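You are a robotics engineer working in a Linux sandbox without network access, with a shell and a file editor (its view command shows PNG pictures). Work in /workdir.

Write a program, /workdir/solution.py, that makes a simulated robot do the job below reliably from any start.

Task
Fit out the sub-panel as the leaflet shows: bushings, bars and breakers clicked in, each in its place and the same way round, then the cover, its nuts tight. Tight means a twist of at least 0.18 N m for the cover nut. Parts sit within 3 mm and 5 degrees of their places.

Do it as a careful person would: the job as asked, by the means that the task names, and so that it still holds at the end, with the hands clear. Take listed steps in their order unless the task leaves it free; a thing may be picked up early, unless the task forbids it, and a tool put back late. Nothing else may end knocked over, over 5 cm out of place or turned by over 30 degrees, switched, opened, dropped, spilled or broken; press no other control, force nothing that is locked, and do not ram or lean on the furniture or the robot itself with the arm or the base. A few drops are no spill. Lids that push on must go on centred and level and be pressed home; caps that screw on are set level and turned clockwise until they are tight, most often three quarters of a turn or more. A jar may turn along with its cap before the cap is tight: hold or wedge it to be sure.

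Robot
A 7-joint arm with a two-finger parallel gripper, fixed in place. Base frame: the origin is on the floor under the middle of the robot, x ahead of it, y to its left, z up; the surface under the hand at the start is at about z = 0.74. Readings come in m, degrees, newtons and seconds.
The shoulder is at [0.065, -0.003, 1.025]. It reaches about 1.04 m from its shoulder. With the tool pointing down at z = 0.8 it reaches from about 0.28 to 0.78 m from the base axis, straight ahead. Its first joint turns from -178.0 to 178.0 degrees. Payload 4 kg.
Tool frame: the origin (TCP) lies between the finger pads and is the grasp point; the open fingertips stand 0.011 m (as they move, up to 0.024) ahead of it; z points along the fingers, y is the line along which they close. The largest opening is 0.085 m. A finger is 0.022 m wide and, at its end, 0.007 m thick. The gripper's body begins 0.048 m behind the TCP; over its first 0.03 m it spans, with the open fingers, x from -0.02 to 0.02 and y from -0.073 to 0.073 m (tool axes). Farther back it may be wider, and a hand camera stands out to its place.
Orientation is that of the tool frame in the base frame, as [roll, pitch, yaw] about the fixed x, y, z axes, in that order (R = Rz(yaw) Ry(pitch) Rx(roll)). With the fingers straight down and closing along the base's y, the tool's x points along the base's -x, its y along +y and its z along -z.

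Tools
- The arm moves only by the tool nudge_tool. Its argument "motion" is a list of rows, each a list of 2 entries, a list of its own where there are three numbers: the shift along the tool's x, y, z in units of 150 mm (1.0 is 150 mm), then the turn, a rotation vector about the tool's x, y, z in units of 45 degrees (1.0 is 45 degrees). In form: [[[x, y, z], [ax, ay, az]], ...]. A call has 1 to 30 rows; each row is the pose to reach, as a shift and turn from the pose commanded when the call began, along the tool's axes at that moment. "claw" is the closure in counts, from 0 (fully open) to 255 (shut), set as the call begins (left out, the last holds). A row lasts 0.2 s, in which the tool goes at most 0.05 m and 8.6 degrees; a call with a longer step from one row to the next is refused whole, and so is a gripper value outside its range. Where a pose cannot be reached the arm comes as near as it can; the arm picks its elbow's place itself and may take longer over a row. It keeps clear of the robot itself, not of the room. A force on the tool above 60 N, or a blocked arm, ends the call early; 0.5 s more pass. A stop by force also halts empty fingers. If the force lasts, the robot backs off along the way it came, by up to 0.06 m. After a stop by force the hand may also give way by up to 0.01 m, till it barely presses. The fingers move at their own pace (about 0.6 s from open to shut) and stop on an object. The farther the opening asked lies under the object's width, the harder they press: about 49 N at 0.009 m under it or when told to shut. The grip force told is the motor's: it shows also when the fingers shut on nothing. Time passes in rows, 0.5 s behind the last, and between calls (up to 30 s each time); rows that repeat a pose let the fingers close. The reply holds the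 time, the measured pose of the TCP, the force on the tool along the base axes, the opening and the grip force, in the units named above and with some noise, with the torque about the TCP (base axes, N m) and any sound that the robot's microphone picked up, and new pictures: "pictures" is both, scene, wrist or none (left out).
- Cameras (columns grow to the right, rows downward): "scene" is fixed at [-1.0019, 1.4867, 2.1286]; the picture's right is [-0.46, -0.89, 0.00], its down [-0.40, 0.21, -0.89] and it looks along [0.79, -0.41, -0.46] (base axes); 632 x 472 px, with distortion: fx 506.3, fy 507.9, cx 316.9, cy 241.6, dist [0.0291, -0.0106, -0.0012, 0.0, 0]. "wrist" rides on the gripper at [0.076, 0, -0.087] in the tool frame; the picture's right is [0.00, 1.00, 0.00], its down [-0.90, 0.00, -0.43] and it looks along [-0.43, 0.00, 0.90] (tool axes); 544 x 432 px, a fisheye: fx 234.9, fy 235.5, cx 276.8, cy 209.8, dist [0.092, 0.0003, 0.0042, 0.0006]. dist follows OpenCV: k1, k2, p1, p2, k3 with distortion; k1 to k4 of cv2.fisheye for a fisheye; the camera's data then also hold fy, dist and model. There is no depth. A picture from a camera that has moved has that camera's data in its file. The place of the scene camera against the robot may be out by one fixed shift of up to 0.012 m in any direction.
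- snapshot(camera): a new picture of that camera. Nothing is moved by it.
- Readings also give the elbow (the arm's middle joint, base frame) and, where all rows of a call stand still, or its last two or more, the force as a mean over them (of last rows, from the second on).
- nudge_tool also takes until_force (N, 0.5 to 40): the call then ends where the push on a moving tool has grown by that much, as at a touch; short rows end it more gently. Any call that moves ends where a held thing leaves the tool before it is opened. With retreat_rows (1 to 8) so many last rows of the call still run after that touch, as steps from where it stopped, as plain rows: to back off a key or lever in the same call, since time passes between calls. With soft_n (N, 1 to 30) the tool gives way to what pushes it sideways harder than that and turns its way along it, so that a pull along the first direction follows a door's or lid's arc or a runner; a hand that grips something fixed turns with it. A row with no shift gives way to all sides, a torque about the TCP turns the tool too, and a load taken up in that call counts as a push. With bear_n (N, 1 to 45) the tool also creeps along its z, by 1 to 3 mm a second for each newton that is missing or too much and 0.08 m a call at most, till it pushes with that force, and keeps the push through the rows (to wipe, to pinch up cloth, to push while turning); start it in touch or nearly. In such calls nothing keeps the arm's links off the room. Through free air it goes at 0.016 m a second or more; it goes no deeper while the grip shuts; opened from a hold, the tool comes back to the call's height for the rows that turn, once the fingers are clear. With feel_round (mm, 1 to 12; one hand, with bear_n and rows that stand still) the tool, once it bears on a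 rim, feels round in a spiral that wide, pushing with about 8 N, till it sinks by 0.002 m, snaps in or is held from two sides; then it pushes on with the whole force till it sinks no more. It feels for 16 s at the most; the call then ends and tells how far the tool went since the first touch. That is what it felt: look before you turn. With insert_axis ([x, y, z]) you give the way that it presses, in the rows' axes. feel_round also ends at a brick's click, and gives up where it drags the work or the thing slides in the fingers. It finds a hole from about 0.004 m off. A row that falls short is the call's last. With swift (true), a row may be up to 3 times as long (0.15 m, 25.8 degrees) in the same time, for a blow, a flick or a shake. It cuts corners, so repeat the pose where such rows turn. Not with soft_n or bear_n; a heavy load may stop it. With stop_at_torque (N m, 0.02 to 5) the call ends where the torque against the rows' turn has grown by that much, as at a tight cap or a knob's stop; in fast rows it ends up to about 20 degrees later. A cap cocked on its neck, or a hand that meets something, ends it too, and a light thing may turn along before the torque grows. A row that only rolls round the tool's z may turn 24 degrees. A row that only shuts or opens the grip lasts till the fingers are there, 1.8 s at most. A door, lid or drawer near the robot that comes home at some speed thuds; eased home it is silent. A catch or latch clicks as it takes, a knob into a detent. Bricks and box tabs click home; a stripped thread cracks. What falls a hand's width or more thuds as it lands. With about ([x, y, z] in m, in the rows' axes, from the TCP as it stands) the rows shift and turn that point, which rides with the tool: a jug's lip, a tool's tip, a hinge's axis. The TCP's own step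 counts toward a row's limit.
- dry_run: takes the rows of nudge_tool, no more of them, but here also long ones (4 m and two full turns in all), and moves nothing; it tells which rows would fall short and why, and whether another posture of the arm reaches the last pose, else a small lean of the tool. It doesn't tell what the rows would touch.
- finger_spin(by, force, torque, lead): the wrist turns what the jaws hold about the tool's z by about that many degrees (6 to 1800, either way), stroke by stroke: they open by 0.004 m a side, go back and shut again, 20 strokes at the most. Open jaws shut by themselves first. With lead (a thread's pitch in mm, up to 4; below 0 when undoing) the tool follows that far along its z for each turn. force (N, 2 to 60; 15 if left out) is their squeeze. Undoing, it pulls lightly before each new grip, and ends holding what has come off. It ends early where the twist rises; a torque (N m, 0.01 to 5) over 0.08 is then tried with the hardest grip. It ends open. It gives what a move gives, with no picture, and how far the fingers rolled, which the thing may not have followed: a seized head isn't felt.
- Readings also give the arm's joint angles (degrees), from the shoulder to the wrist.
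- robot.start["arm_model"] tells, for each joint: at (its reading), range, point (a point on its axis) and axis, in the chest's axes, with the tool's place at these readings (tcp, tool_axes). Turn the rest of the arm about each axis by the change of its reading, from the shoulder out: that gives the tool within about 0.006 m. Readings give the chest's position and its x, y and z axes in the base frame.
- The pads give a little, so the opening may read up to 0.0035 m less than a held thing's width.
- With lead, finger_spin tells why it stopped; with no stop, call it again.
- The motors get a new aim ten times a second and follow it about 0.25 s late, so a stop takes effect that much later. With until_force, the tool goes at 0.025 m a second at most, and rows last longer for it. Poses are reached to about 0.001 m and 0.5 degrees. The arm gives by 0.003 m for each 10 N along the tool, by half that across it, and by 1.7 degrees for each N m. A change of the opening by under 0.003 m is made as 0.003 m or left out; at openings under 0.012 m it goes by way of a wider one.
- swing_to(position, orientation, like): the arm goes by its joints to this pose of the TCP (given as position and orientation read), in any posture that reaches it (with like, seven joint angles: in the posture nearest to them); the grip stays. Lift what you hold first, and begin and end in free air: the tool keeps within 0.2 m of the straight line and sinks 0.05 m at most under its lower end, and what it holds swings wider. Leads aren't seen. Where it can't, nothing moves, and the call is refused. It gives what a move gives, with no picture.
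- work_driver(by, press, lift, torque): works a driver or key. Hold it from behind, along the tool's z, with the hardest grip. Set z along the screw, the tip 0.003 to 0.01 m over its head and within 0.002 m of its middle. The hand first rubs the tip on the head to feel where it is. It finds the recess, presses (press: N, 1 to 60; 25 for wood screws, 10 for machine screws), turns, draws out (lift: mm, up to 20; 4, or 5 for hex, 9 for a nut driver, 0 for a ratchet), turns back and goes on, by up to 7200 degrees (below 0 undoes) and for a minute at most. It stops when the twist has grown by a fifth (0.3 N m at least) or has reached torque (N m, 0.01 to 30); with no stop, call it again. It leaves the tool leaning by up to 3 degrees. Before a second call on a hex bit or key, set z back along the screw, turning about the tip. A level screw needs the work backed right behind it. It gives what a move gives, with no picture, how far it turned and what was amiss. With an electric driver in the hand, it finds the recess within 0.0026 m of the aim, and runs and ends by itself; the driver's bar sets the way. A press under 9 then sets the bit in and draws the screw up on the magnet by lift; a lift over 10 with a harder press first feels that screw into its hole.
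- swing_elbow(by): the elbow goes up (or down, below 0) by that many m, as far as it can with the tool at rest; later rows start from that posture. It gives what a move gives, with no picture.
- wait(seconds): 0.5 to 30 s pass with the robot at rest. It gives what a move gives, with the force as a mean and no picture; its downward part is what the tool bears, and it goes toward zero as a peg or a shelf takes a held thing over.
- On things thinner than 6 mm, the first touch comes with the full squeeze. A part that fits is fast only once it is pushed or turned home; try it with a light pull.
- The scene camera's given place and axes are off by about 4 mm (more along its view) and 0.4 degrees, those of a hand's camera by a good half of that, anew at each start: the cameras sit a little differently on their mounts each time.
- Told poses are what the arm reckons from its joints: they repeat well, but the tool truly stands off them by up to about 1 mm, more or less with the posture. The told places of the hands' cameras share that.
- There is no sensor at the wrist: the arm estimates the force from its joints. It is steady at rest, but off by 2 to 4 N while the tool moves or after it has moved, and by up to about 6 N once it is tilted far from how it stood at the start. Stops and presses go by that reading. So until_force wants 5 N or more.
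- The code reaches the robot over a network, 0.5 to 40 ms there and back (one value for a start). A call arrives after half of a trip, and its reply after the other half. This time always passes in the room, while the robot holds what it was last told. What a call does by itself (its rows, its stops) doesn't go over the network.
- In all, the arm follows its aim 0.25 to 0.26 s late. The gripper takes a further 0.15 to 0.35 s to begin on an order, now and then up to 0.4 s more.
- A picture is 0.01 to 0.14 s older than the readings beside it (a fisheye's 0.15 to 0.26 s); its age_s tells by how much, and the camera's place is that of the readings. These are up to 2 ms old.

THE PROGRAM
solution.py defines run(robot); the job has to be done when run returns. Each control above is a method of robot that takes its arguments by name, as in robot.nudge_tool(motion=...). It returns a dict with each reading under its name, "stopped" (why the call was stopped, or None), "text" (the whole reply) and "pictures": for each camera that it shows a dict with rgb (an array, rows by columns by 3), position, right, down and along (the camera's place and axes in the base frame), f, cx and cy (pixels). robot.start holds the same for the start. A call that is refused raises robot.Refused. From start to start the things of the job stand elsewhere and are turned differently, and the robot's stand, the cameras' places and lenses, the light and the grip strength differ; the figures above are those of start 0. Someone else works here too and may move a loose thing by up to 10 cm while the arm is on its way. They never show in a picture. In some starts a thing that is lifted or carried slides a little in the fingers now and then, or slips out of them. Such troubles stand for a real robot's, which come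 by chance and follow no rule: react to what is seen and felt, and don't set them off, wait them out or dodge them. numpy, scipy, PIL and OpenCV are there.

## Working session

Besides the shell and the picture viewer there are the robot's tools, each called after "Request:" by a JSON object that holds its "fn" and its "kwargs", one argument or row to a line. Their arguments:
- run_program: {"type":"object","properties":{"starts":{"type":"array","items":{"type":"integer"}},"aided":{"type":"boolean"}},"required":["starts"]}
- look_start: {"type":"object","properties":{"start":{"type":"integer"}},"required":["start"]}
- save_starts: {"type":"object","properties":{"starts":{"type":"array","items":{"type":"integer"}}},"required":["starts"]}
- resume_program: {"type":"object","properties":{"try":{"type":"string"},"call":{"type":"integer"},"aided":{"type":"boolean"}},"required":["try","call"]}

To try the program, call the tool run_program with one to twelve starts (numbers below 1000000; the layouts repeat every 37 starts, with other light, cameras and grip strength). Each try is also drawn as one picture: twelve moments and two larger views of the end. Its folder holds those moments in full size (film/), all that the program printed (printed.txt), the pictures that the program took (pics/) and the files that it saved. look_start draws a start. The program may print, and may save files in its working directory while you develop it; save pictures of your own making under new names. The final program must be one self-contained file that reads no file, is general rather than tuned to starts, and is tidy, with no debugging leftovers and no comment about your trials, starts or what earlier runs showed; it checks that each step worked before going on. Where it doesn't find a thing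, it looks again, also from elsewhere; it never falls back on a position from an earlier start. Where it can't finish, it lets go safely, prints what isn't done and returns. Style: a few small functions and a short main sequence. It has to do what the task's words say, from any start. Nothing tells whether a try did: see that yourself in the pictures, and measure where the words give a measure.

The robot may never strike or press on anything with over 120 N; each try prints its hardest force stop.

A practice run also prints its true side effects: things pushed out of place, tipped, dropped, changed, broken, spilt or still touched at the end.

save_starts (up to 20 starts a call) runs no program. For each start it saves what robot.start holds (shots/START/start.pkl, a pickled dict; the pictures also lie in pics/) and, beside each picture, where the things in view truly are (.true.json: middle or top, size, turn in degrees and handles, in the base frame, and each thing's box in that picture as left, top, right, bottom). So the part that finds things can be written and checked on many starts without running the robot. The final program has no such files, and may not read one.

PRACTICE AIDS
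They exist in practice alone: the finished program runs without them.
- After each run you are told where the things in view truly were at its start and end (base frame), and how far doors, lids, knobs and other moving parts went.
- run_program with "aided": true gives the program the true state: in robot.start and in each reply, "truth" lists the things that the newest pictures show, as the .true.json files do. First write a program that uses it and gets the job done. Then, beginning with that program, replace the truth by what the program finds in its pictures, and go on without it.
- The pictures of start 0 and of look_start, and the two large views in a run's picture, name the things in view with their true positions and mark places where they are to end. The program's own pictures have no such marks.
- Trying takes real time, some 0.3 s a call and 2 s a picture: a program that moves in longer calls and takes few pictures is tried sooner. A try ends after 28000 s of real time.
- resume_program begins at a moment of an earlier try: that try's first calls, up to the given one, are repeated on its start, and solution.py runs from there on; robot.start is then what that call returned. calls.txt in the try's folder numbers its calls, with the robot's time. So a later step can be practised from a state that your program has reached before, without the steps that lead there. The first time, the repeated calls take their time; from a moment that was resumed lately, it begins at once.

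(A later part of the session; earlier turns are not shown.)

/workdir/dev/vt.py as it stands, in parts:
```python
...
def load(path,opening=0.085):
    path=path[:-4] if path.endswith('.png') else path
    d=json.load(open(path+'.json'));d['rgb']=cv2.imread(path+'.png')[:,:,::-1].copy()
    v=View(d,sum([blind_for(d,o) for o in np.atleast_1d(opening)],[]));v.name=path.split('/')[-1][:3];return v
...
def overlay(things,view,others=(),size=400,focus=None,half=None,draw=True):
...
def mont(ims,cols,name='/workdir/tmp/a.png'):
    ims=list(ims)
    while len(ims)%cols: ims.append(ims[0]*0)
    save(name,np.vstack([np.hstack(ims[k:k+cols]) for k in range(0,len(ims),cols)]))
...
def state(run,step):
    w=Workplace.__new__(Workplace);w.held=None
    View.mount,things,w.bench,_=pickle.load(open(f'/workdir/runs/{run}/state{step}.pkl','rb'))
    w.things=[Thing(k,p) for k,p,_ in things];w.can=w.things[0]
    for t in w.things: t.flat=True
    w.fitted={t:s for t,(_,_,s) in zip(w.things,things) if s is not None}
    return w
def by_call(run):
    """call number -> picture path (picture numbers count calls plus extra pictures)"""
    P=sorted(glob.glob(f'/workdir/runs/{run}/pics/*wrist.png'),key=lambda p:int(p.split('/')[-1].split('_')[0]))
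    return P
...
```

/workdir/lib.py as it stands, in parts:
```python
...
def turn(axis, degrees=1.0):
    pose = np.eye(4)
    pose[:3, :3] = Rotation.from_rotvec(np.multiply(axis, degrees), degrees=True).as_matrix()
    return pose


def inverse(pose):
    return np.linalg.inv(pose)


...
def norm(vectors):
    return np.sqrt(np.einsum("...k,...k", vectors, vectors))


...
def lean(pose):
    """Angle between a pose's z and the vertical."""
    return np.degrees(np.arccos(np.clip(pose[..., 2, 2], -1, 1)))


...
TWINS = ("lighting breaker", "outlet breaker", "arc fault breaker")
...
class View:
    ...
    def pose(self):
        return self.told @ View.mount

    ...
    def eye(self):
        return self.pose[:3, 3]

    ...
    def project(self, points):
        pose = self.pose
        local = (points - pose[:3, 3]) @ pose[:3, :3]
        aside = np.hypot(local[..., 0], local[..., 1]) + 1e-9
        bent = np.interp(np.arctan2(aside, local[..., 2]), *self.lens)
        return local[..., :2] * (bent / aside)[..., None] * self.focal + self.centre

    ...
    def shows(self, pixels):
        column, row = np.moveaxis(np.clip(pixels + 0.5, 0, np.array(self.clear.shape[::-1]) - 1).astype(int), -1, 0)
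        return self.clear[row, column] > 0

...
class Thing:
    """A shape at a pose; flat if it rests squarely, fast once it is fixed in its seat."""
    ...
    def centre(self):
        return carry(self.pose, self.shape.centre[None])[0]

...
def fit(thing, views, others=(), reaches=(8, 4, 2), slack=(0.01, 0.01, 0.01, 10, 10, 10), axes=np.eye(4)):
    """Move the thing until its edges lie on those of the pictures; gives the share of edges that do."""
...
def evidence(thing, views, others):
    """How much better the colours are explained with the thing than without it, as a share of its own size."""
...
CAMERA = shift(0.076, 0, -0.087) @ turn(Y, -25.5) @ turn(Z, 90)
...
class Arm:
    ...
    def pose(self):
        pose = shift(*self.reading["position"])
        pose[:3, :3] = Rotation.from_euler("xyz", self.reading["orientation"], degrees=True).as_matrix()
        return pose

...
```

```bash
cd /workdir && cat src/h_hands.py
```

```text
# ---------------------------------------------------------------- taking and putting

def take(work, thing, move):
    """Take a thing as planned, after a last look at it from just above; false if it is stuck in the can."""
    arm = work.arm
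    thing.pose = min(grasps_for(thing.kind).variants(thing.pose), key=lambda pose: gap(pose @ move.grasp, move.take)[1])
    above = drawn_back(move.take, 0.03 + 0.04 * abs(move.take[2, 1]))
    work.travel(above)
    arm.grip(move.width + move.play)
    work.sink(above)
    seen = Thing(thing.kind, thing.pose)
    yaw_slack = 1e-3 if thing.kind in ROUND and abs(thing.pose[2, 2]) > 0.7 else 2
    share = fit(seen, work.look()[:1], work.others(thing), slack=(0.002, 0.002, 0.0002, 0.1, 0.1, yaw_slack))
    note("  hover", share, off(seen.pose, thing.pose))  #dbg
    if share < 0.15 or norm(seen.centre - thing.centre) > 0.003:
        work.doubt(Trouble(f"the {thing.kind} is not where it was"))
    tool, thing.pose = seen.pose @ inverse(thing.pose) @ move.take, seen.pose
    work.misses.append(tool)
    work.sink(tool, way_out(tool))
    miss = inverse(thing.pose @ move.grasp) @ arm.pose
    arm.grip(0)
    note("  grip", arm.opening * 1000, move.width * 1000, off(arm.pose, tool))  #dbg
    if abs(arm.opening - move.width) > move.doubt:
        raise Trouble(f"the fingers did not close on the {thing.kind}")
    work.grasp = move.grasp @ shift(miss[0, 3], 0, miss[2, 3]) @ turn(Y, rotation_of(miss)[1])
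    work.held, work.width, work.origin = thing, min(move.width, arm.opening + 0.002), thing.pose
    if work.in_can(thing) and not draw_out(work, tool):
        return False
    work.misses.pop()
    work.climb(0.03 * (not work.in_can(thing)))
    return True


def draw_out(work, tool):
    """Pull the held thing gently up out of the can; if it resists or lifts the can, let go of it again and give false."""
    arm = work.arm
    height = max(work.can.pose[2, 3] + 0.075 - carry(work.held.pose, work.held.shape.corners)[:, 2].min(), 0.015)
    arm.send([within_reach(shift(z=z) @ arm.aim) for z in spread(0, height, height / 25)[1:]], until_force=12)
    note("  pull", arm.force, arm.reading["stopped"])  #dbg
    if not arm.reading["stopped"] and arm.force[2] > -7:
        return True
    arm.sink(tool)
    let_go(work)
    work.rise()
    return False


def dump(work, view, tag):  #dbg
    import pickle  #dbg
    picture = work.arm.reading["pictures"]["wrist"]  #dbg
    pickle.dump((tag, picture, View.mount, work.arm.pose, work.arm.opening, work.held.kind, work.grasp, work.held.flat, [(t.kind, t.pose) for t in work.others()]), open(f"hold{work.arm.calls:04}.pkl", "wb"))  #dbg
def check_hold(work, view):
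    """See whether the thing sits in the fingers as it was taken, or else how it does."""
    thing, tool = work.held, work.arm.pose
    dump(work, view, "check")  #dbg
    thing.pose = tool @ inverse(work.grasp)
    near, slid = Thing(thing.kind, thing.pose), Thing(thing.kind, thing.pose)
    share = fit(near, [view], work.others(), (2,), STILL, tool)
    best = fit(slid, [view], work.others(), (12, 6, 3, 2), (0.003, 0.0003, 0.003, 0.4, 4, 0.4), tool)
    note("  hold", share, best, off(inverse(tool) @ slid.pose, inverse(work.grasp)))  #dbg
    if best < 0.15:
        work.doubt(Trouble(f"the {thing.kind} has shifted in the fingers"))
    elif best > 1.3 * share or not thing.flat or thing.kind == "cover":
        work.grasp = inverse(slid.pose) @ tool


def let_go(work):
    arm = work.arm
    work.held.pose = arm.pose @ inverse(work.grasp)
    arm.grip(work.width + PLAY)
    work.held = None


def put_down(work, pose):
    """Set the held thing down in that pose."""
    work.travel(pose @ work.grasp)
    check_hold(work, work.look()[1])
    work.misses.append(pose @ work.grasp)
    work.sink(pose @ work.grasp, slack=0.005)
    work.misses.pop()
    note("  put", off(work.arm.pose @ inverse(work.grasp), pose), work.arm.force)  #dbg
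    work.held.flat = True
    let_go(work)
    work.rise()


def set_aside(work):
    """Set the held thing on a free spot, squarely if the grasp allows; or else back where it came from."""
    thing, terrain = work.held, work.terrain()
    as_taken = resting(thing.kind, shift(*-work.origin[:3, 3]) @ work.origin)
    choices = [placings(thing, rests, terrain) if thing.kind != "cover" else []
               for rests in (ways_to_rest(thing.kind, True), [as_taken])]
    tools = np.array(choices[0] + choices[1] + [work.origin]) @ work.grasp
    room = terrain.room(tools, *hand_points(work.width, PLAY))
    costs = np.where(reachable(tools) & (room >= 0) & (lean(tools) > 124), (180 - lean(tools)) / 40 - room, 20)
    costs[len(choices[0]):] += 4
    costs[-1] = 19
    work.travel(tools[costs.argmin()])
    work.arm.sink(tools[costs.argmin()])
    let_go(work)
    thing.flat = False
    work.rise()


def drag(work, thing):
    """Pull a thing that cannot be taken a little way, under the fingertips."""
    arm, (tool, step) = work.arm, way_to_drag(thing, work.terrain(thing))
    note(" drag", thing.kind, step * 1000, 180 - lean(tool))  #dbg
    work.travel(tool)
    arm.grip(0)
    work.sink(tool, slack=0.005)
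    arm.bear(6, 6)
    arm.send(between(arm.aim, shift(*step) @ arm.aim, 0.005), free=False, until_force=15)
    work.rise()
    thing.pose, thing.flat = shift(*(step / 2)) @ thing.pose, False
    work.misses.clear()


# ---------------------------------------------------------------- seating

# How far above its seat each sort of part first meets the rim of its place, and how far once it has entered.
ENTRY = {"bushing": (0.0095, 0.0022), "bar": (0.006, 0.0022), "breaker": (0.0095, 0.0022),
         "cover": (0.0125, 0), "nut": (0.0105, 0.006)}
SHADE = 1.6  # So much darker is the can under the cover.


def check_can(work, views):
    """See where the can stands as the arm reckons in this posture."""
    panel = work.panel()
    share = fit(panel, views, work.others(work.can, *work.fitted), slack=(0.002, 0.002, 0.001, 0.15, 0.15, 0.7))
    note("  can", share, off(panel.pose, work.can.pose))  #dbg
    if share < 0.2 or gap(panel.pose, work.can.pose)[0] > 0.005:
        work.doubt(CanMoved("the can is not where it was"))
    else:
        work.place_can(panel.pose)


def height_over(work, seat):
    """How far the held thing is above its seat."""
    return (work.arm.pose @ inverse(work.grasp) - work.can.pose @ seat)[2, 3]


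def hover(work, seat):
    """Hold the thing just above the rim of its place."""
    arm, thing, views = work.arm, work.held, []
    above = shift(z=ENTRY[thing.kind.split()[-1]][0] + 0.003) @ seat
    aside = shift(x=0.007 * (thing.kind in TWINS))
    work.travel(work.can.pose @ aside @ above @ work.grasp)
    for low in (False, True):
        if low:
            work.sink(work.can.pose @ aside @ above @ work.grasp)
        around, near = work.look()
        around.balance *= SHADE if thing.kind == "cover" else 1
        views.append(around)
        check_hold(work, near)
        check_can(work, views)
    arm.align(work.can.pose @ above @ work.grasp, carry(inverse(work.grasp), thing.shape.corners[::2]))
    note("  aligned", off(arm.pose @ inverse(work.grasp), work.can.pose @ seat))  #dbg


def enter(work, seat):
    """Let the held thing sink into its place, feeling round for it where it lands on the rim."""
    arm, (rim, entered) = work.arm, ENTRY[work.held.kind.split()[-1]]
    for _ in range(2):
        hover(work, seat)
        arm.sounds = ""
        arm.bear(8, 10)
        note("  entered", off(arm.pose @ inverse(work.grasp), work.can.pose @ seat), arm.force)  #dbg
        if height_over(work, seat) > (rim + entered) / 2:
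            arm.bear(14, 6)
            note("  pushed", off(arm.pose @ inverse(work.grasp), work.can.pose @ seat), arm.force)  #dbg
        if height_over(work, seat) > (rim + entered) / 2:
            arm.bear(10, 4, feel_round=3)
            note("  felt", off(arm.pose @ inverse(work.grasp), work.can.pose @ seat), arm.force)  #dbg
        if height_over(work, seat) < (rim + entered) / 2 or "snap" in arm.sounds:
            return
        ease(arm)
    raise CanMoved(f"the {work.held.kind} did not go into its place")


def ease(arm):
    """Take the push off."""
    for _ in range(3):
        arm.bear(2, 8)
        if arm.force[2] < 6:
            break


def press(arm, forces, lowest):
    """Push down ever harder till something snaps or the hand has come down that far; true if it snapped."""
    for newtons in forces:
        if "snap" in arm.sounds or arm.pose[2, 3] < lowest:
            break
        if newtons > 45:
            arm.send([shift(z=-0.0025) @ arm.aim] * 3, free=False)
        else:
            arm.bear(newtons, 10)
        note("  press", newtons, (arm.pose[2, 3] - lowest) * 1000, arm.force, arm.sounds)  #dbg
    ease(arm)
    return "snap" in arm.sounds


def insert(work, seat):
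    """Bring the held part into its seat, press it if it is to click in, and let go."""
    arm, thing = work.arm, work.held
    enter(work, seat)
    forces = () if thing.kind in ("cover", "nut") else (22, 32, 42)
    snapped = press(arm, forces, arm.pose[2, 3] - height_over(work, seat) - 0.003)
    note("  pressed", snapped, off(arm.pose @ inverse(work.grasp), work.can.pose @ seat), arm.force)  #dbg
    let_go(work)
    work.seat(thing, seat, snapped and bool(forces))
    work.rise()


def press_home(work, thing):
    """Push a part home with the fingertips: a breaker on its shoulders, others on their top."""
    opening, top = (0.047, 0.055) if "breaker" in thing.kind else (0, thing.shape.high[:, 2].max())
    tools = thing.pose @ shift(z=top + 0.008 + tip_depth(opening)) @ np.array([DOWN, turn(Z, 180) @ DOWN])
    tools = lean_into_reach(tools)[0]
    tool = tools[abs(joints_for(tools)[:, 6]).argmin()]
    work.travel(tool)
    check_can(work, work.look()[:1])
    work.arm.grip(opening)
    work.arm.sounds = ""
    snapped = work.arm.sink(tool) < 0.004 and press(work.arm, (15, 30, 45, 45, 50, 55), tool[2, 3] - 0.016)
    work.rise()
    if not snapped:
        work.unseat(thing, "did not click in")


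def check_cover(work, cover):
    """See that the cover lies flat on the can, with the studs in its holes."""
    seen, views = Thing("cover", cover.pose), work.look_at(cover.centre, 2, 0.25, cover)
    share = fit(seen, views, work.others(cover))
    note("  cover", share, off(seen.pose, cover.pose))  #dbg
    if share < 0.25 or norm(carry(seen.pose - cover.pose, cover.shape.corners)).max() > 0.005:
        work.unseat(cover, "does not lie flat on the can")


# ---------------------------------------------------------------- nuts

PITCH, NUT_WIDTH, TWIST = 0.001, 0.026, 0.3


def stroke_about(stud, terrain):
    """Tool poses about a stud, clockwise and down with the thread: a long stroke with the hand as upright as may be."""
    strokes = []
    for tilt in sorted(range(-35, 36, 5), key=abs):
        depth = (0.0085 - 0.011 * np.sin(np.radians(abs(tilt)))) / np.cos(np.radians(tilt))
        grasp = shift(z=0.012) @ turn(Y, tilt) @ DOWN @ shift(z=depth - tip_depth(NUT_WIDTH))
        tools = np.array([turn(Z, -yaw) @ grasp for yaw in range(0, 720, 8)])
        able = reachable(stud @ tools) & (terrain.room(stud @ tools, *hand_points(NUT_WIDTH, PLAY)) >= 0)
        for (part,) in ndimage.find_objects(ndimage.label(able)[0]):
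            spare = max(part.stop - part.start - 30, 0) // 2
            strokes.append((min(part.stop - part.start, 16) - abs(tilt) / 3, tools[part][spare:spare + 30]))
    if not strokes:
        raise Trouble("the stud is out of reach")
    return np.array([shift(z=-PITCH * 8 * k / 360) @ tool for k, tool in enumerate(max(strokes, key=lambda s: s[0])[1])])


def nut_height(work, nut):
    """Look at a nut on its stud; gives how far it is above its seat."""
    seat, views = work.can.pose @ work.fitted[nut], work.look_at(nut.centre, 3, 0.18, nut)
    guesses = [Thing("nut", shift(z=height) @ seat) for height in (0, 0.003, 0.006)]
    shares = {guess: fit(guess, views, work.others(nut), (4, 3, 2), (0.002, 0.002, 0.002, 1e-3, 1e-3, 1e-3)) for guess in guesses}
    nut.pose = max(shares, key=shares.get).pose
    offset = (nut.pose - seat)[:3, 3]
    note("  nut", np.array(list(shares.values())), offset * 1000)  #dbg
    if max(shares.values()) < 0.2 or norm(offset[:2]) > 0.004:
        work.unseat(nut, "is not on its stud")
    return offset[2]


def turn_down(work, nut, degrees):
    """Turn a nut by that much, stroke by stroke; true if it first stops the hand at once four times running."""
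    arm, firm = work.arm, 0
    stroke = stroke_about(work.can.pose @ work.fitted[nut], work.terrain(nut))
    note("  stroke", len(stroke) * 8 - 8, "tilt", 180 - lean(stroke[0]), "r", norm(nut.centre[:2] - SHOULDER[:2]), "call", arm.calls)  #dbg
    work.travel(work.can.pose @ work.fitted[nut] @ stroke[0])
    arm.grip(NUT_WIDTH + PLAY)
    check_can(work, work.look()[:1])
    stroke = nut.pose @ stroke
    work.sink(stroke[0])
    while degrees > 0 and firm < 4:
        arm.grip(0)
        if abs(arm.opening - NUT_WIDTH) > 0.004:
            raise Trouble("the fingers did not close on the nut")
        arm.send(stroke, free=False, stop_at_torque=TWIST)
        row = np.argmin([gap(arm.pose, tool)[1] for tool in stroke])
        note("  turn", row * 8, arm.force, arm.reading["torque"][2], arm.opening * 1000, off(arm.pose, stroke[row]))  #dbg
        degrees, firm = degrees - 8 * max(row, 1), firm + 1 if arm.reading["stopped"] and row < 6 else 0
        arm.grip(NUT_WIDTH + PLAY)
        arm.follow(list(stroke[row::-1]))
    work.rise()
    return firm == 4


def tighten(work, nut):
    """Turn a nut till it is seen to be down, and either stops the hand or lets the fingers slip."""
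    height = ENTRY["nut"][1]
    for _ in range(3):
        resisted = turn_down(work, nut, 360 * (height + 0.0025) / PITCH)
        before, height = height, max(nut_height(work, nut), 0)
        if height < 0.0015 and (resisted or before < 0.0015):
            return
        if height > 0.004:
            work.unseat(nut, "does not follow its thread")
    raise Trouble("the nut did not get tight")
```

```bash
cd /workdir && cat > dev/u2.py <<'E'
from vt import *
w=state('028_start35',0);K=w.things;t=K[3];O=[o for o in K if o is not t]
P=by_call('028_start35');V=[load(p) for p in P[12:19]]
def table(t,V):
    for k in TWINS:
        print(k,[round(np.divide(*evidence(Thing(k,t.pose@f),V,O)),4) for f in (np.eye(4),turn(Z,180))])
table(t,V);print(t.pose.round(3),[round(float(norm(v.eye-t.centre)),2) for v in V],[int(v.shows(v.project(t.centre[None]))[0]) for v in V])
W=[v for v in map(load,P) if v.name in('072','087','089','137','200','254')]
u=Thing(t.kind,t.pose);print(fit(u,W,O),u.pose.round(3));table(u,W)
mont([overlay([t],v,O,250) for v in V if v.shows(v.project(t.centre[None]))[0]]+[overlay([u],v,O,250) for v in W],5)
E
OMP_NUM_THREADS=1 python3 dev/u2.py
```

```text
lighting breaker [np.float64(0.1222), np.float64(0.1203)]
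outlet breaker [np.float64(0.6342), np.float64(0.634)]
arc fault breaker [np.float64(0.6344), np.float64(0.6328)]
[[-0.078  0.633  0.771  0.641]
 [ 0.071  0.774 -0.629 -0.008]
 [-0.994  0.006 -0.105  0.758]
 [ 0.     0.     0.     1.   ]] [0.43, 0.28, 0.41, 0.5, 0.34, 0.23, 0.46] [1, 0, 1, 1, 1, 0, 1]
0.3934982513173808 [[-0.091  0.633  0.769  0.641]
 [ 0.098  0.774 -0.626 -0.007]
 [-0.991  0.018 -0.133  0.76 ]
 [ 0.     0.     0.     1.   ]]
lighting breaker [np.float64(0.1189), np.float64(0.1315)]
outlet breaker [np.float64(0.6491), np.float64(0.674)]
arc fault breaker [np.float64(0.6461), np.float64(0.6557)]
```

View /workdir/tmp/a.png

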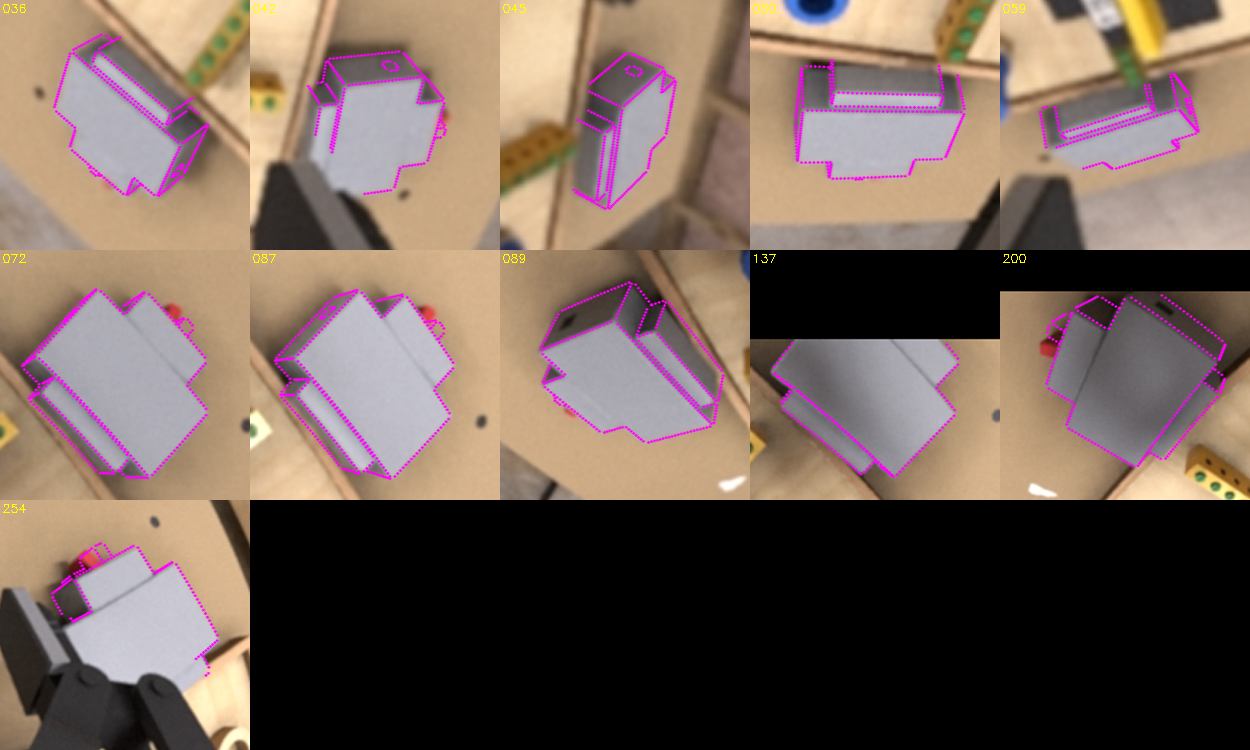

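```bash
cd /workdir && cat > dev/u3.py <<'E'
from vt import *
P=by_call('028_start36')
last=None;out=[]
for f in P[330:]:
    d=json.load(open(f[:-4]+'.json'));e=np.array(d['position']);a=np.array(d['along'])
    out.append((f.split('/')[-1].split('_')[0],e,a))
print(len(P))
for n,e,a in out[::3]:
    s=(0.75-e[2])/a[2];print(n,(e*1000).round().astype(int),((e+s*a)[:2]*1000).round().astype(int),end=' | ')
E
OMP_NUM_THREADS=1 python3 dev/u3.py; grep -c . runs/028_start36/calls.txt; awk '{print $4}' runs/028_start36/calls.txt | sort | uniq -c
```

```text
428
1673 [ 790 -146  972] [697 -75] | 1680 [816 -52 959] [696 -89] | 1698 [756  28 956] [ 710 -161] | 1706 [ 823 -120  885] [765 -90] | 1719 [624  -9 913] [ 868 -181] | 1735 [ 802   -6 1001] [ 711 -131] | 1742 [654  94 921] [ 832 -160] | 1750 [ 786 -144  971] [694 -76] | 1767 [755  68 896] [ 756 -207] | 1777 [ 761 -158  886] [756 -93] | 1791 [ 623 -162  913] [866  11] | 1809 [756 -17 948] [ 756 -141] | 1815 [814 -52 958] [697 -90] | 1831 [789 -27 972] [697 -97] | 1839 [ 829 -107  885] [766 -89] | 1853 [ 674 -264  913] [ 503 -506] | 1869 [ 631 -454  953] [ 557 -354] | 1876 [ 444 -396  897] [ 717 -396] | 1893 [ 598 -281  955] [ 552 -468] | 1902 [ 517 -402  886] [ 581 -397] | 1916 [ 598 -464  948] [ 598 -340] | 1933 [ 598 -328  949] [ 598 -452] | 1942 [ 698 -338  946] [ 514 -407] | 1957 [ 598 -282  926] [ 599 -469] | 1967 [ 660 -444  887] [ 610 -404] | 1982 [ 696 -338  945] [ 513 -407] | 1997 [ 598 -396  973] [ 631 -362] | 2003 [ 598 -242  896] [ 597 -518] | 2018 [ 499 -453  935] [ 658 -341] | 2027 [ 646 -343  886] [ 603 -391] | 2040 [ 598 -243  896] [ 598 -516] | 2058 [ 598 -396  973] [ 632 -362] | 2065 [ 633 -455  954] [ 559 -353] | 2004
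   1911 nudge_tool
     88 swing_elbow
      5 swing_to
```

```bash
cd /workdir && cat > dev/u3.py <<'E'
from vt import *
P=by_call('028_start36')
V=[load(f) for f in P[228:]]
ims=[]
for v in V[::5]:
    im=cv2.resize(v.rgb[20:330,100:450],(160,142),interpolation=cv2.INTER_AREA);cv2.putText(im,P[228+V.index(v)].split('/')[-1].split('_')[0],(2,12),0,.4,(255,255,0),1);ims.append(im)
mont(ims,8)
E
OMP_NUM_THREADS=1 python3 dev/u3.py; cat src/f_plan.py | sed -n '/^class Grasps/,$p'
```

```text
class Grasps:
    """The ways to hold a kind of thing: tool poses in its frame, widths, how poor each hold is and if it is central."""

    def __init__(self, kind):
        self.kind, found = kind, []
        for extents, axis, cost in HOLDS[kind.split()[-1]]:
            block = np.array(box("pale", *extents)[2]) / 1000
            if kind == "double breaker":
                block[0] += (-0.0125, 0.0125)
            found += self.on_block(block.mean(1), np.ptp(block, axis=1) / 2, axis, cost)
        self.tools, self.widths, self.flaws, self.central = map(np.array, zip(*found))

    def on_block(self, middle, half, axis, cost):
        shape, width = SHAPES[self.kind], round(2 * half[axis], 4)
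        tip, hand, skin = tip_depth(width), hand_points(width, 0.002)[0], shape.creases()[:, 0]
        hand = hand[norm(hand) < 2 * shape.radius + 0.03]
        pad = lattice(np.arange(-0.0105, 0.011, 0.001), [0], tip - np.arange(0.0005, 0.035, 0.001))
        facing = np.eye(4)
        facing[:3, :3] = np.roll(np.eye(3), axis - 1, 0)
        for pitch in range(0, 360, 15):
            straight = shift(*middle) @ facing @ turn(Y, pitch)
            across, _, along = half @ abs(straight[:3, :3])
            depths = np.geomspace(0.004, min(0.028, 2 * along + 0.002), 7 if pitch % 45 else 13)
            for aside, depth in lattice(max(across, 0.012) * np.array([0, -0.22, 0.22, -0.5, 0.5, -0.85, 0.85]), depths):
                tool = straight @ shift(aside, 0, depth - along - tip)
                touch = carry(tool, pad)
                touch = touch[(abs(touch - middle) <= half).all(1)]
                contact = len(touch) * 1e-6 / min(2.8 * np.delete(half, axis).prod(), 2.5e-4)
                if contact > 0.3 and np.ptp(touch[:, 0]) >= 0.006 * (self.kind in ROUND):
                    lever = norm(np.delete(touch.mean(0) - shape.centre, axis))
                    flaw = cost + 5 * max(1 - contact, 0) ** 2 + (lever / 0.04) ** 2 + abs(aside) / 0.03
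                    central = axis < 2 and cost < 2 and abs(touch.mean(0)[1 - axis]) < 0.003
                    for held in (tool, tool @ turn(Z, 180)):
                        x, y, z = carry(inverse(held), skin).T
                        beside = abs(y) - width / 2
                        in_the_way = (abs(x) < 0.0115) & (beside > 0.0008) & (beside < 0.012) & (z < tip + 0.0005)
                        if not in_the_way.any() and shape.distance(carry(held, hand)).min() > 0.0008:
                            misses = held @ np.array([shift(x, 0, 0.0015) for x in (-0.002, 0.002)])
                            yield held, width, flaw + (shape.distance(carry(misses, hand)).min() < 0), central

    def variants(self, pose):
        """The poses that look the same as this one."""
        if self.kind in ROUND:
            pose = pose @ turn(Z, np.degrees(np.arctan2(pose[2, 1], pose[2, 0])))
        step = 20 if self.kind in ROUND else 180 if "bar" in self.kind else 360
        return np.array([pose @ turn(Z, yaw) for yaw in range(0, 360, step)])

    def costs(self, pose, terrain, leeway=1e-6, play=PLAY, slant=0.22, seating=False):
        """What each grasp costs with the thing at that pose (inf where it cannot be made), and the tool's pose."""
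        costs, best = np.full(len(self.tools), np.inf), np.zeros_like(self.tools)
        for variant, width in itertools.product(self.variants(pose), set(self.widths)):
            _, closing, pointing = (variant[2, :3] @ self.tools[:, :3, :3]).T
            at = np.flatnonzero((self.widths == width) & (pointing < -0.55) & (abs(closing) < slant))
            points, margins = hand_points(width, play)
            at = at[terrain.room(variant @ self.tools[at], points[::12], margins[::12]) >= 0]
            if len(at):
                tools, leans = lean_into_reach(variant @ self.tools[at])
                able = reachable(tools) & (leans < leeway)
                at, tools, leans = at[able], tools[able], leans[able]
                backs = (0, 0.015, 0.04) if abs(closing[at]).max(initial=0) > 0.15 else (0,)
                room = np.min([terrain.room(drawn_back(tools, back), points, margins) for back in backs], 0)
                cost = np.array([np.inf, 2.5, 0.7, 0])[room + 1] + 4 * closing[at] ** 2
                cost += ((180 - lean(tools)) / (14 if seating else 40)) ** 2 + (leans / 3) ** 2
                cost += 0 if seating else terrain.distrust(tools)
                better = cost < costs[at]
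                costs[at[better]], best[at[better]] = cost[better], tools[better]
        return costs, best


grasps_for = functools.cache(Grasps)


# ---------------------------------------------------------------- from where a thing lies to where it belongs

REGRASP = 5


def placings(thing, rests, terrain):
    """Poses on free spots for a thing that rests in one of these ways."""
    poses = []
    for rest in rests:
        radius = norm(carry(rest, thing.shape.skin(0.01))[:, :2]).max()
        yaws = [0] if thing.kind in ROUND and abs(rest[2, 2]) > 0.999 else range(0, 360, 30)
        poses += [spot @ turn(Z, yaw) @ rest for spot in terrain.free_spots(radius, thing.centre) for yaw in yaws]
    return poses


def stages(thing, terrain):
    """Poses in which a thing can be set down: upright or as it lies now, and in any way if it has tumbled."""
    rests = ways_to_rest(thing.kind, True)
    if lean(thing.pose) < 20:
        rests = rests[:1]
    elif thing.flat and lean(thing.pose) < 120:
        rests = [rests[0], max(rests, key=lambda rest: rest[2, :3] @ thing.pose[2, :3]) if "breaker" in thing.kind else rests[1]]
    return placings(thing, rests, terrain)


class Move:
    """The first move of the cheapest way to a goal or, with no goal, to any free spot."""

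    def __init__(self, thing, goal, terrain):
        grasps, slant = grasps_for(thing.kind), 0.22 if thing.flat else 0.72
        wide, starts = grasps.costs(thing.pose, terrain, 14, PLAY, slant)
        tight, tight_starts = grasps.costs(thing.pose, terrain, 14, TIGHT_PLAY, slant)
        here = np.where(np.isfinite(wide), wide, tight + 3)
        direct, ends = grasps.costs(thing.pose if goal is None else goal, terrain, seating=True)
        direct = np.where(grasps.central & (goal is not None), direct, np.inf) + grasps.flaws
        straight, staged = direct + (0 if thing.flat or thing.kind == "cover" else 30), np.full(len(here), np.inf)
        if np.isfinite(here).any() and (here + straight).min() >= REGRASP + direct.min() and (stops := stages(thing, terrain)):
            risks = (4 if thing.kind in ROUND else 1) * terrain.brink.take(terrain.cells(np.array(stops)[:, :3, 3]))
            there = np.array([grasps.costs(pose, terrain)[0] for pose in stops]) + risks[:, None]
            for _ in range(3):
                onward = REGRASP + (there + np.minimum(direct, staged)).min(1, keepdims=True)
                via = there + grasps.flaws + (0 if goal is None else onward)
                staged = via.min(0)
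        total = here + np.minimum(straight, staged)
        best = total.argmin()
        self.cost, self.last = total[best], straight[best] <= staged[best]
        if not self.last:
            ends = grasps.costs(stops[via[:, best].argmin()], terrain)[1]
        self.grasp, self.width, self.put, self.doubt = grasps.tools[best], grasps.widths[best], ends[best], 0.004
        self.take, self.play = (starts[best], PLAY) if np.isfinite(wide[best]) else (tight_starts[best], TIGHT_PLAY)


def random_tools(points, count):
    """Tool poses near some of these points, turned any way about the vertical and leaning more or less."""
    turns = Rotation.from_euler("zyx", np.c_[RANDOM.uniform(0, 7, count), RANDOM.normal(0, 0.45, (count, 2))])
    tools = np.tile(np.eye(4), (count, 1, 1))
    tools[:, :3, :3], tools[:, :3, 3] = turns.as_matrix() @ DOWN[:3, :3], RANDOM.normal(RANDOM.choice(points, count), 0.004)
    return tools


def pinches(tips, skin):
    """These poses of the fingertips, centred on the skin between their pads; the widths; and how poor each hold is."""
    x, y, z = np.moveaxis(carry(inverse(tips).astype(np.float32), skin), -1, 0)
    inner, pad, outer = ((abs(x) < 0.011 + more) & (z < more) for more in (-0.003, 0, 0.0015))
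    low, lowest = (y.min(1, where=held, initial=1) for held in (inner, outer))
    high, highest = (y.max(1, where=held, initial=-1) for held in (inner, outer))
    touches = [pad & (abs(y - side[:, None]) < 0.001) for side in (low, high)]
    first, second = [np.c_[(x * touch).sum(1), (z * touch).sum(1)] / (touch.sum(1)[:, None] + 1e-9) for touch in touches]
    widths = np.ceil((highest - lowest) / 0.002) * 0.002
    taper, skew = (highest - lowest) - (high - low), norm(first - second) / (abs(widths) + 0.001)
    lever = norm((first + second) / 2 - np.c_[x.mean(1), z.mean(1)])
    sound = (taper < 0.005) & (skew < 0.35) & (widths > 0) & (widths < 0.078) & (z.min(1, where=abs(x) < 0.02, initial=0) > -0.04)
    tips = tips.copy()
    tips[:, :3, 3] += tips[:, :3, 1] * (highest + lowest)[:, None] / 2
    return tips[sound], widths[sound], (taper / 0.001 + 4 * skew + lever / 0.03)[sound]


class Pinch:
    """Any grasp at all that gets a thing out of a tight spot, bred from random ones. The thing may turn in it."""

    def __init__(self, thing, terrain):
        self.cost, self.play = np.inf, TIGHT_PLAY
        skin = carry(thing.pose, thing.shape.skin(max(thing.shape.radius / 20, 0.002))).astype(np.float32)
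        tips = random_tools(skin, 20000)
        for size in np.geomspace(1, 0.15, 14):
            tips, widths, costs = map(np.concatenate, zip(*[pinches(some, skin) for some in np.array_split(tips, 40)]))
            if not len(tips):
                return
            for width in set(widths):
                at = np.flatnonzero(widths == width)
                costs[at] += self.hindrance(tips[at] @ shift(z=-tip_depth(width)), width, terrain)
            best = np.argsort(costs)[:150]
            if costs[best[0]] < min(self.cost, 10):
                self.cost, self.width, self.doubt = costs[best[0]], widths[best[0]], 0.6 * widths[best[0]]
                self.take = tips[best[0]] @ shift(z=-tip_depth(self.width))
                self.grasp = inverse(grasps_for(thing.kind).variants(thing.pose)[0]) @ self.take
            changes = np.array([twist(step) for step in RANDOM.normal(0, size, (1200, 6)) * np.repeat((0.004, 10), 3)])
            tips = np.concatenate([tips[best], RANDOM.choice(tips[best], len(changes)) @ changes])

    @staticmethod
    def hindrance(tools, width, terrain):
        """A small cost for tool poses with little room around them; over 10 for those that cannot be taken."""
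        points, margins = hand_points(width, 0.002, (0.004, 0.006, 0.012))
        costs = 100.0 * ~reachable(tools) + (180 - lean(tools)) / 60 + terrain.distrust(tools)
        for part in np.array_split(np.flatnonzero(costs < 100), len(tools) // 50 + 1):
            way = np.float32([drawn_back(tools[part], back) for back in (0, 0.015, 0.04)])
            clashes = (terrain.above(carry(way, np.float32(points))) < 0.0005).sum((0, 2))
            costs[part] += 10 * (clashes > 0) + 0.05 * clashes
        clear = np.flatnonzero(costs < 10)
        costs[clear] += np.take([2, 0.7, 0.2, 0], terrain.room(tools[clear], points, margins // 2) + 1)
        return costs


def way_to_drag(thing, terrain):
    """A tool pose with the shut fingertips on top of a thing, and the step by which they pull it toward open space."""
    skin, (points, margins) = carry(thing.pose, thing.shape.skin(0.004)), hand_points(0, 0)
    tools = random_tools(from_above(thing, 0.002)[0], 4000)
    tools[:, 2, 3] -= Terrain([thing]).above(carry(tools, points[margins == 0])).min(1)
    tips = tools[:, :3, 3] + tip_depth(0) * tools[:, :3, 2]
    tools = tools[np.argsort(norm(tips - thing.centre) / thing.shape.radius + (180 - lean(tools)) / 60)[:2000]]
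    tools = tools[reachable(tools) & (terrain.room(tools, points, margins // 2) >= 0)][:300]

    def cost(step):
        blocked = np.mean([terrain.above(skin + share * step) < -0.002 for share in spread(0, 1, 0.004 / norm(step))], 1).max()
        moved = shift(*step) @ thing.pose
        takes = blocked < 0.1 and grasps_for(thing.kind).costs(moved, terrain, 14, TIGHT_PLAY, 0.72)[0].min() < 9
        return 10 * blocked + 3 * (not takes) + 10 * abs(norm(step) - 0.03) + RANDOM.random()

    for step in sorted((length * heading(side) for length in (0.015, 0.03, 0.06, 0.12) for side in range(0, 360, 15)), key=cost):
        ways = [shift(*share * step) @ tools for share in spread(0, 1, 0.005 / norm(step))]
        free = np.all([terrain.room(way, points, margins // 2) >= 0 for way in ways] + [reachable(ways[-1])], 0)
        if free.any():
            return tools[free.argmax()], step
    raise Trouble(f"the {thing.kind} cannot be reached")
```

View /workdir/tmp/a.png

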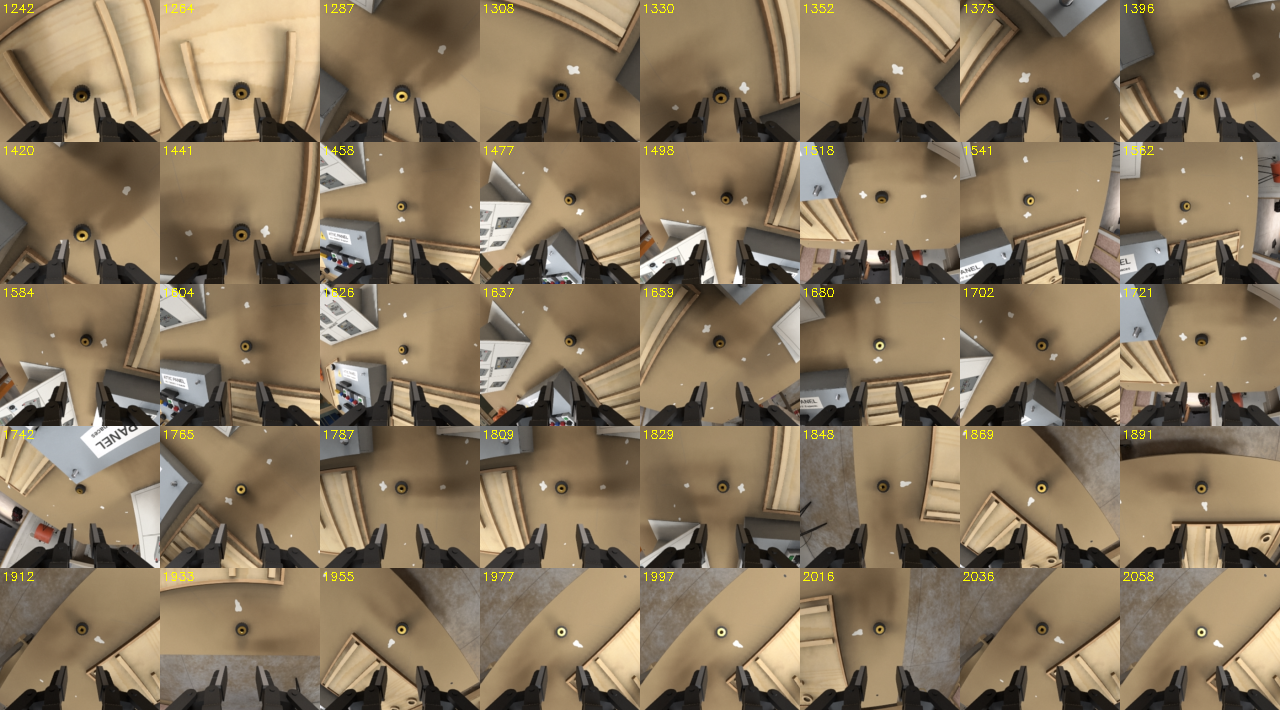

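```bash
cd /workdir && cat > dev/u3.py <<'E'
from vt import *
P=by_call('028_start36')
ims=[]
C=inverse(CAMERA)
for f in P[222:254]:
    v=load(f);tool=v.told@C;n=f.split('/')[-1].split('_')[0]
    im=cv2.resize(v.rgb[100:320,160:394],(160,150),interpolation=cv2.INTER_AREA);cv2.putText(im,n+' %d'%(180-lean(tool)),(2,12),0,.4,(255,255,0),1);ims.append(im)
    print(n,(tool[:3,3]*1000).round().astype(int),round(180-lean(tool)),round(tool[2,0],2),end=' | ')
mont(ims,8)
E
OMP_NUM_THREADS=1 python3 dev/u3.py; grep -n -A16 "^HOLDS" src/f_plan.py; grep -n -B1 -A14 "def free_spots" src/f_plan.py
```

```text
1217 [531 422 875] 8 -0.1 | 1223 [550 430 805] 1 -0.01 | 1232 [558 408 875] 8 -0.11 | 1234 [566 360 894] 34 0.07 | 1236 [552 388 872] 36 -0.59 | 1238 [529 448 879] 11 -0.07 | 1242 [554 428 804] 0 0.0 | 1252 [514 467 872] 13 0.23 | 1255 [552 390 872] 36 -0.59 | 1258 [505 433 885] 38 -0.54 | 1260 [547 408 875] 8 -0.1 | 1264 [554 428 805] 1 -0.01 | 1275 [ 758 -102  870] 6 -0.11 | 1277 [ 716 -113  890] 28 -0.16 | 1280 [710 -88 886] 38 -0.53 | 1282 [735 -65 878] 11 -0.07 | 1287 [758 -83 799] 0 -0.0 | 1297 [ 737 -108  878] 11 -0.06 | 1299 [ 715 -115  890] 28 -0.17 | 1301 [709 -90 885] 38 -0.54 | 1303 [734 -67 878] 11 -0.06 | 1308 [757 -85 798] 0 0.01 | 1319 [ 719 -118  884] 18 0.06 | 1321 [756 -74 872] 21 -0.36 | 1323 [736 -94 880] 22 -0.34 | 1326 [ 700 -111  894] 41 -0.4 | 1330 [754 -91 799] 0 -0.0 | 1341 [ 763 -105  874] 8 -0.1 | 1343 [757 -44 871] 36 -0.59 | 1345 [ 720 -117  883] 18 0.06 | 1347 [ 701 -110  893] 41 -0.4 | 1352 [760 -81 798] 0 0.0 | 117:HOLDS = {
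118-    "breaker": [((12.1, 21, (53.5, 70)), 1, 0), ((12.1, 37.5, (10, 53.5)), 1, 1),
119-                ((12.1, 21, (10, 70)), 0, 0.3), ((9.6, 21, (0, 70)), 2, 1.5),
120-                ((12.1, (-37.5, -25), (10, 53.5)), 2, 1.5), ((12.1, (25, 37.5), (10, 55)), 2, 2)],
121-    "bar": [((37.5, 6, (0, 19.6)), 1, 0), ((37.5, 6, (0, 19.6)), 0, 0.5), ((33, 6, (0, 21.2)), 2, 1)],
122-    "bushing": [((4, 11.7, (13, 34.3)), 1, 0), ((7, 7, (1, 34.3)), 2, 2), ((4, 14.3, (9, 13)), 1, 2)],
123-    "nut": [((4, 13, (5, 15)), 1, 0)],
124-    "cover": [((20, around(y, 4.8), (2, 22)), 1, 0) for y in (-45, 45)],
125-}
126-
127-
128-class Grasps:
129-    """The ways to hold a kind of thing: tool poses in its frame, widths, how poor each hold is and if it is central."""
130-
131-    def __init__(self, kind):
132-        self.kind, found = kind, []
133-        for extents, axis, cost in HOLDS[kind.split()[-1]]:
71-
72:    def free_spots(self, radius, near, count=8):
73-        """Level places well inside the bench's edge, with room for a thing of that radius and, if possible, the hand."""
74-        level = (cv2.morphologyEx(self.heights, cv2.MORPH_GRADIENT, disc(1)) < 1e-4) & (self.heights < BENCH_Z + 0.008)
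75-        inside, room = self.depth_in(self.bench), cv2.distanceTransform(np.uint8(level), cv2.DIST_L2, 5) * self.CELL
76-        places = lattice(*map(np.arange, self.SIZE)).reshape(*self.SIZE, 2) * self.CELL + self.CORNER
77-        off_middle = abs(norm(places - SHOULDER[:2]) - 0.54)
78-        score = 1 + np.minimum(room, 0.085) + 0.4 * np.minimum(inside, 0.05) - 0.06 * self.brink - 0.1 * off_middle
79-        score -= 0.03 * norm(places - near[:2])
80-        score *= (room > radius + 0.004) & (inside > radius) & (off_middle < 0.18) & (norm(places - self.reserved[:2]) > 0.13)
81-        for miss in self.misses:
82-            score[norm(places - miss[:2, 3]) < 0.04 + radius] = 0
83-        spots = []
84-        while len(spots) < count and score.any():
85-            cell = np.unravel_index(score.argmax(), score.shape)
86-            spots.append(shift(*places[cell], self.heights[cell]))
```

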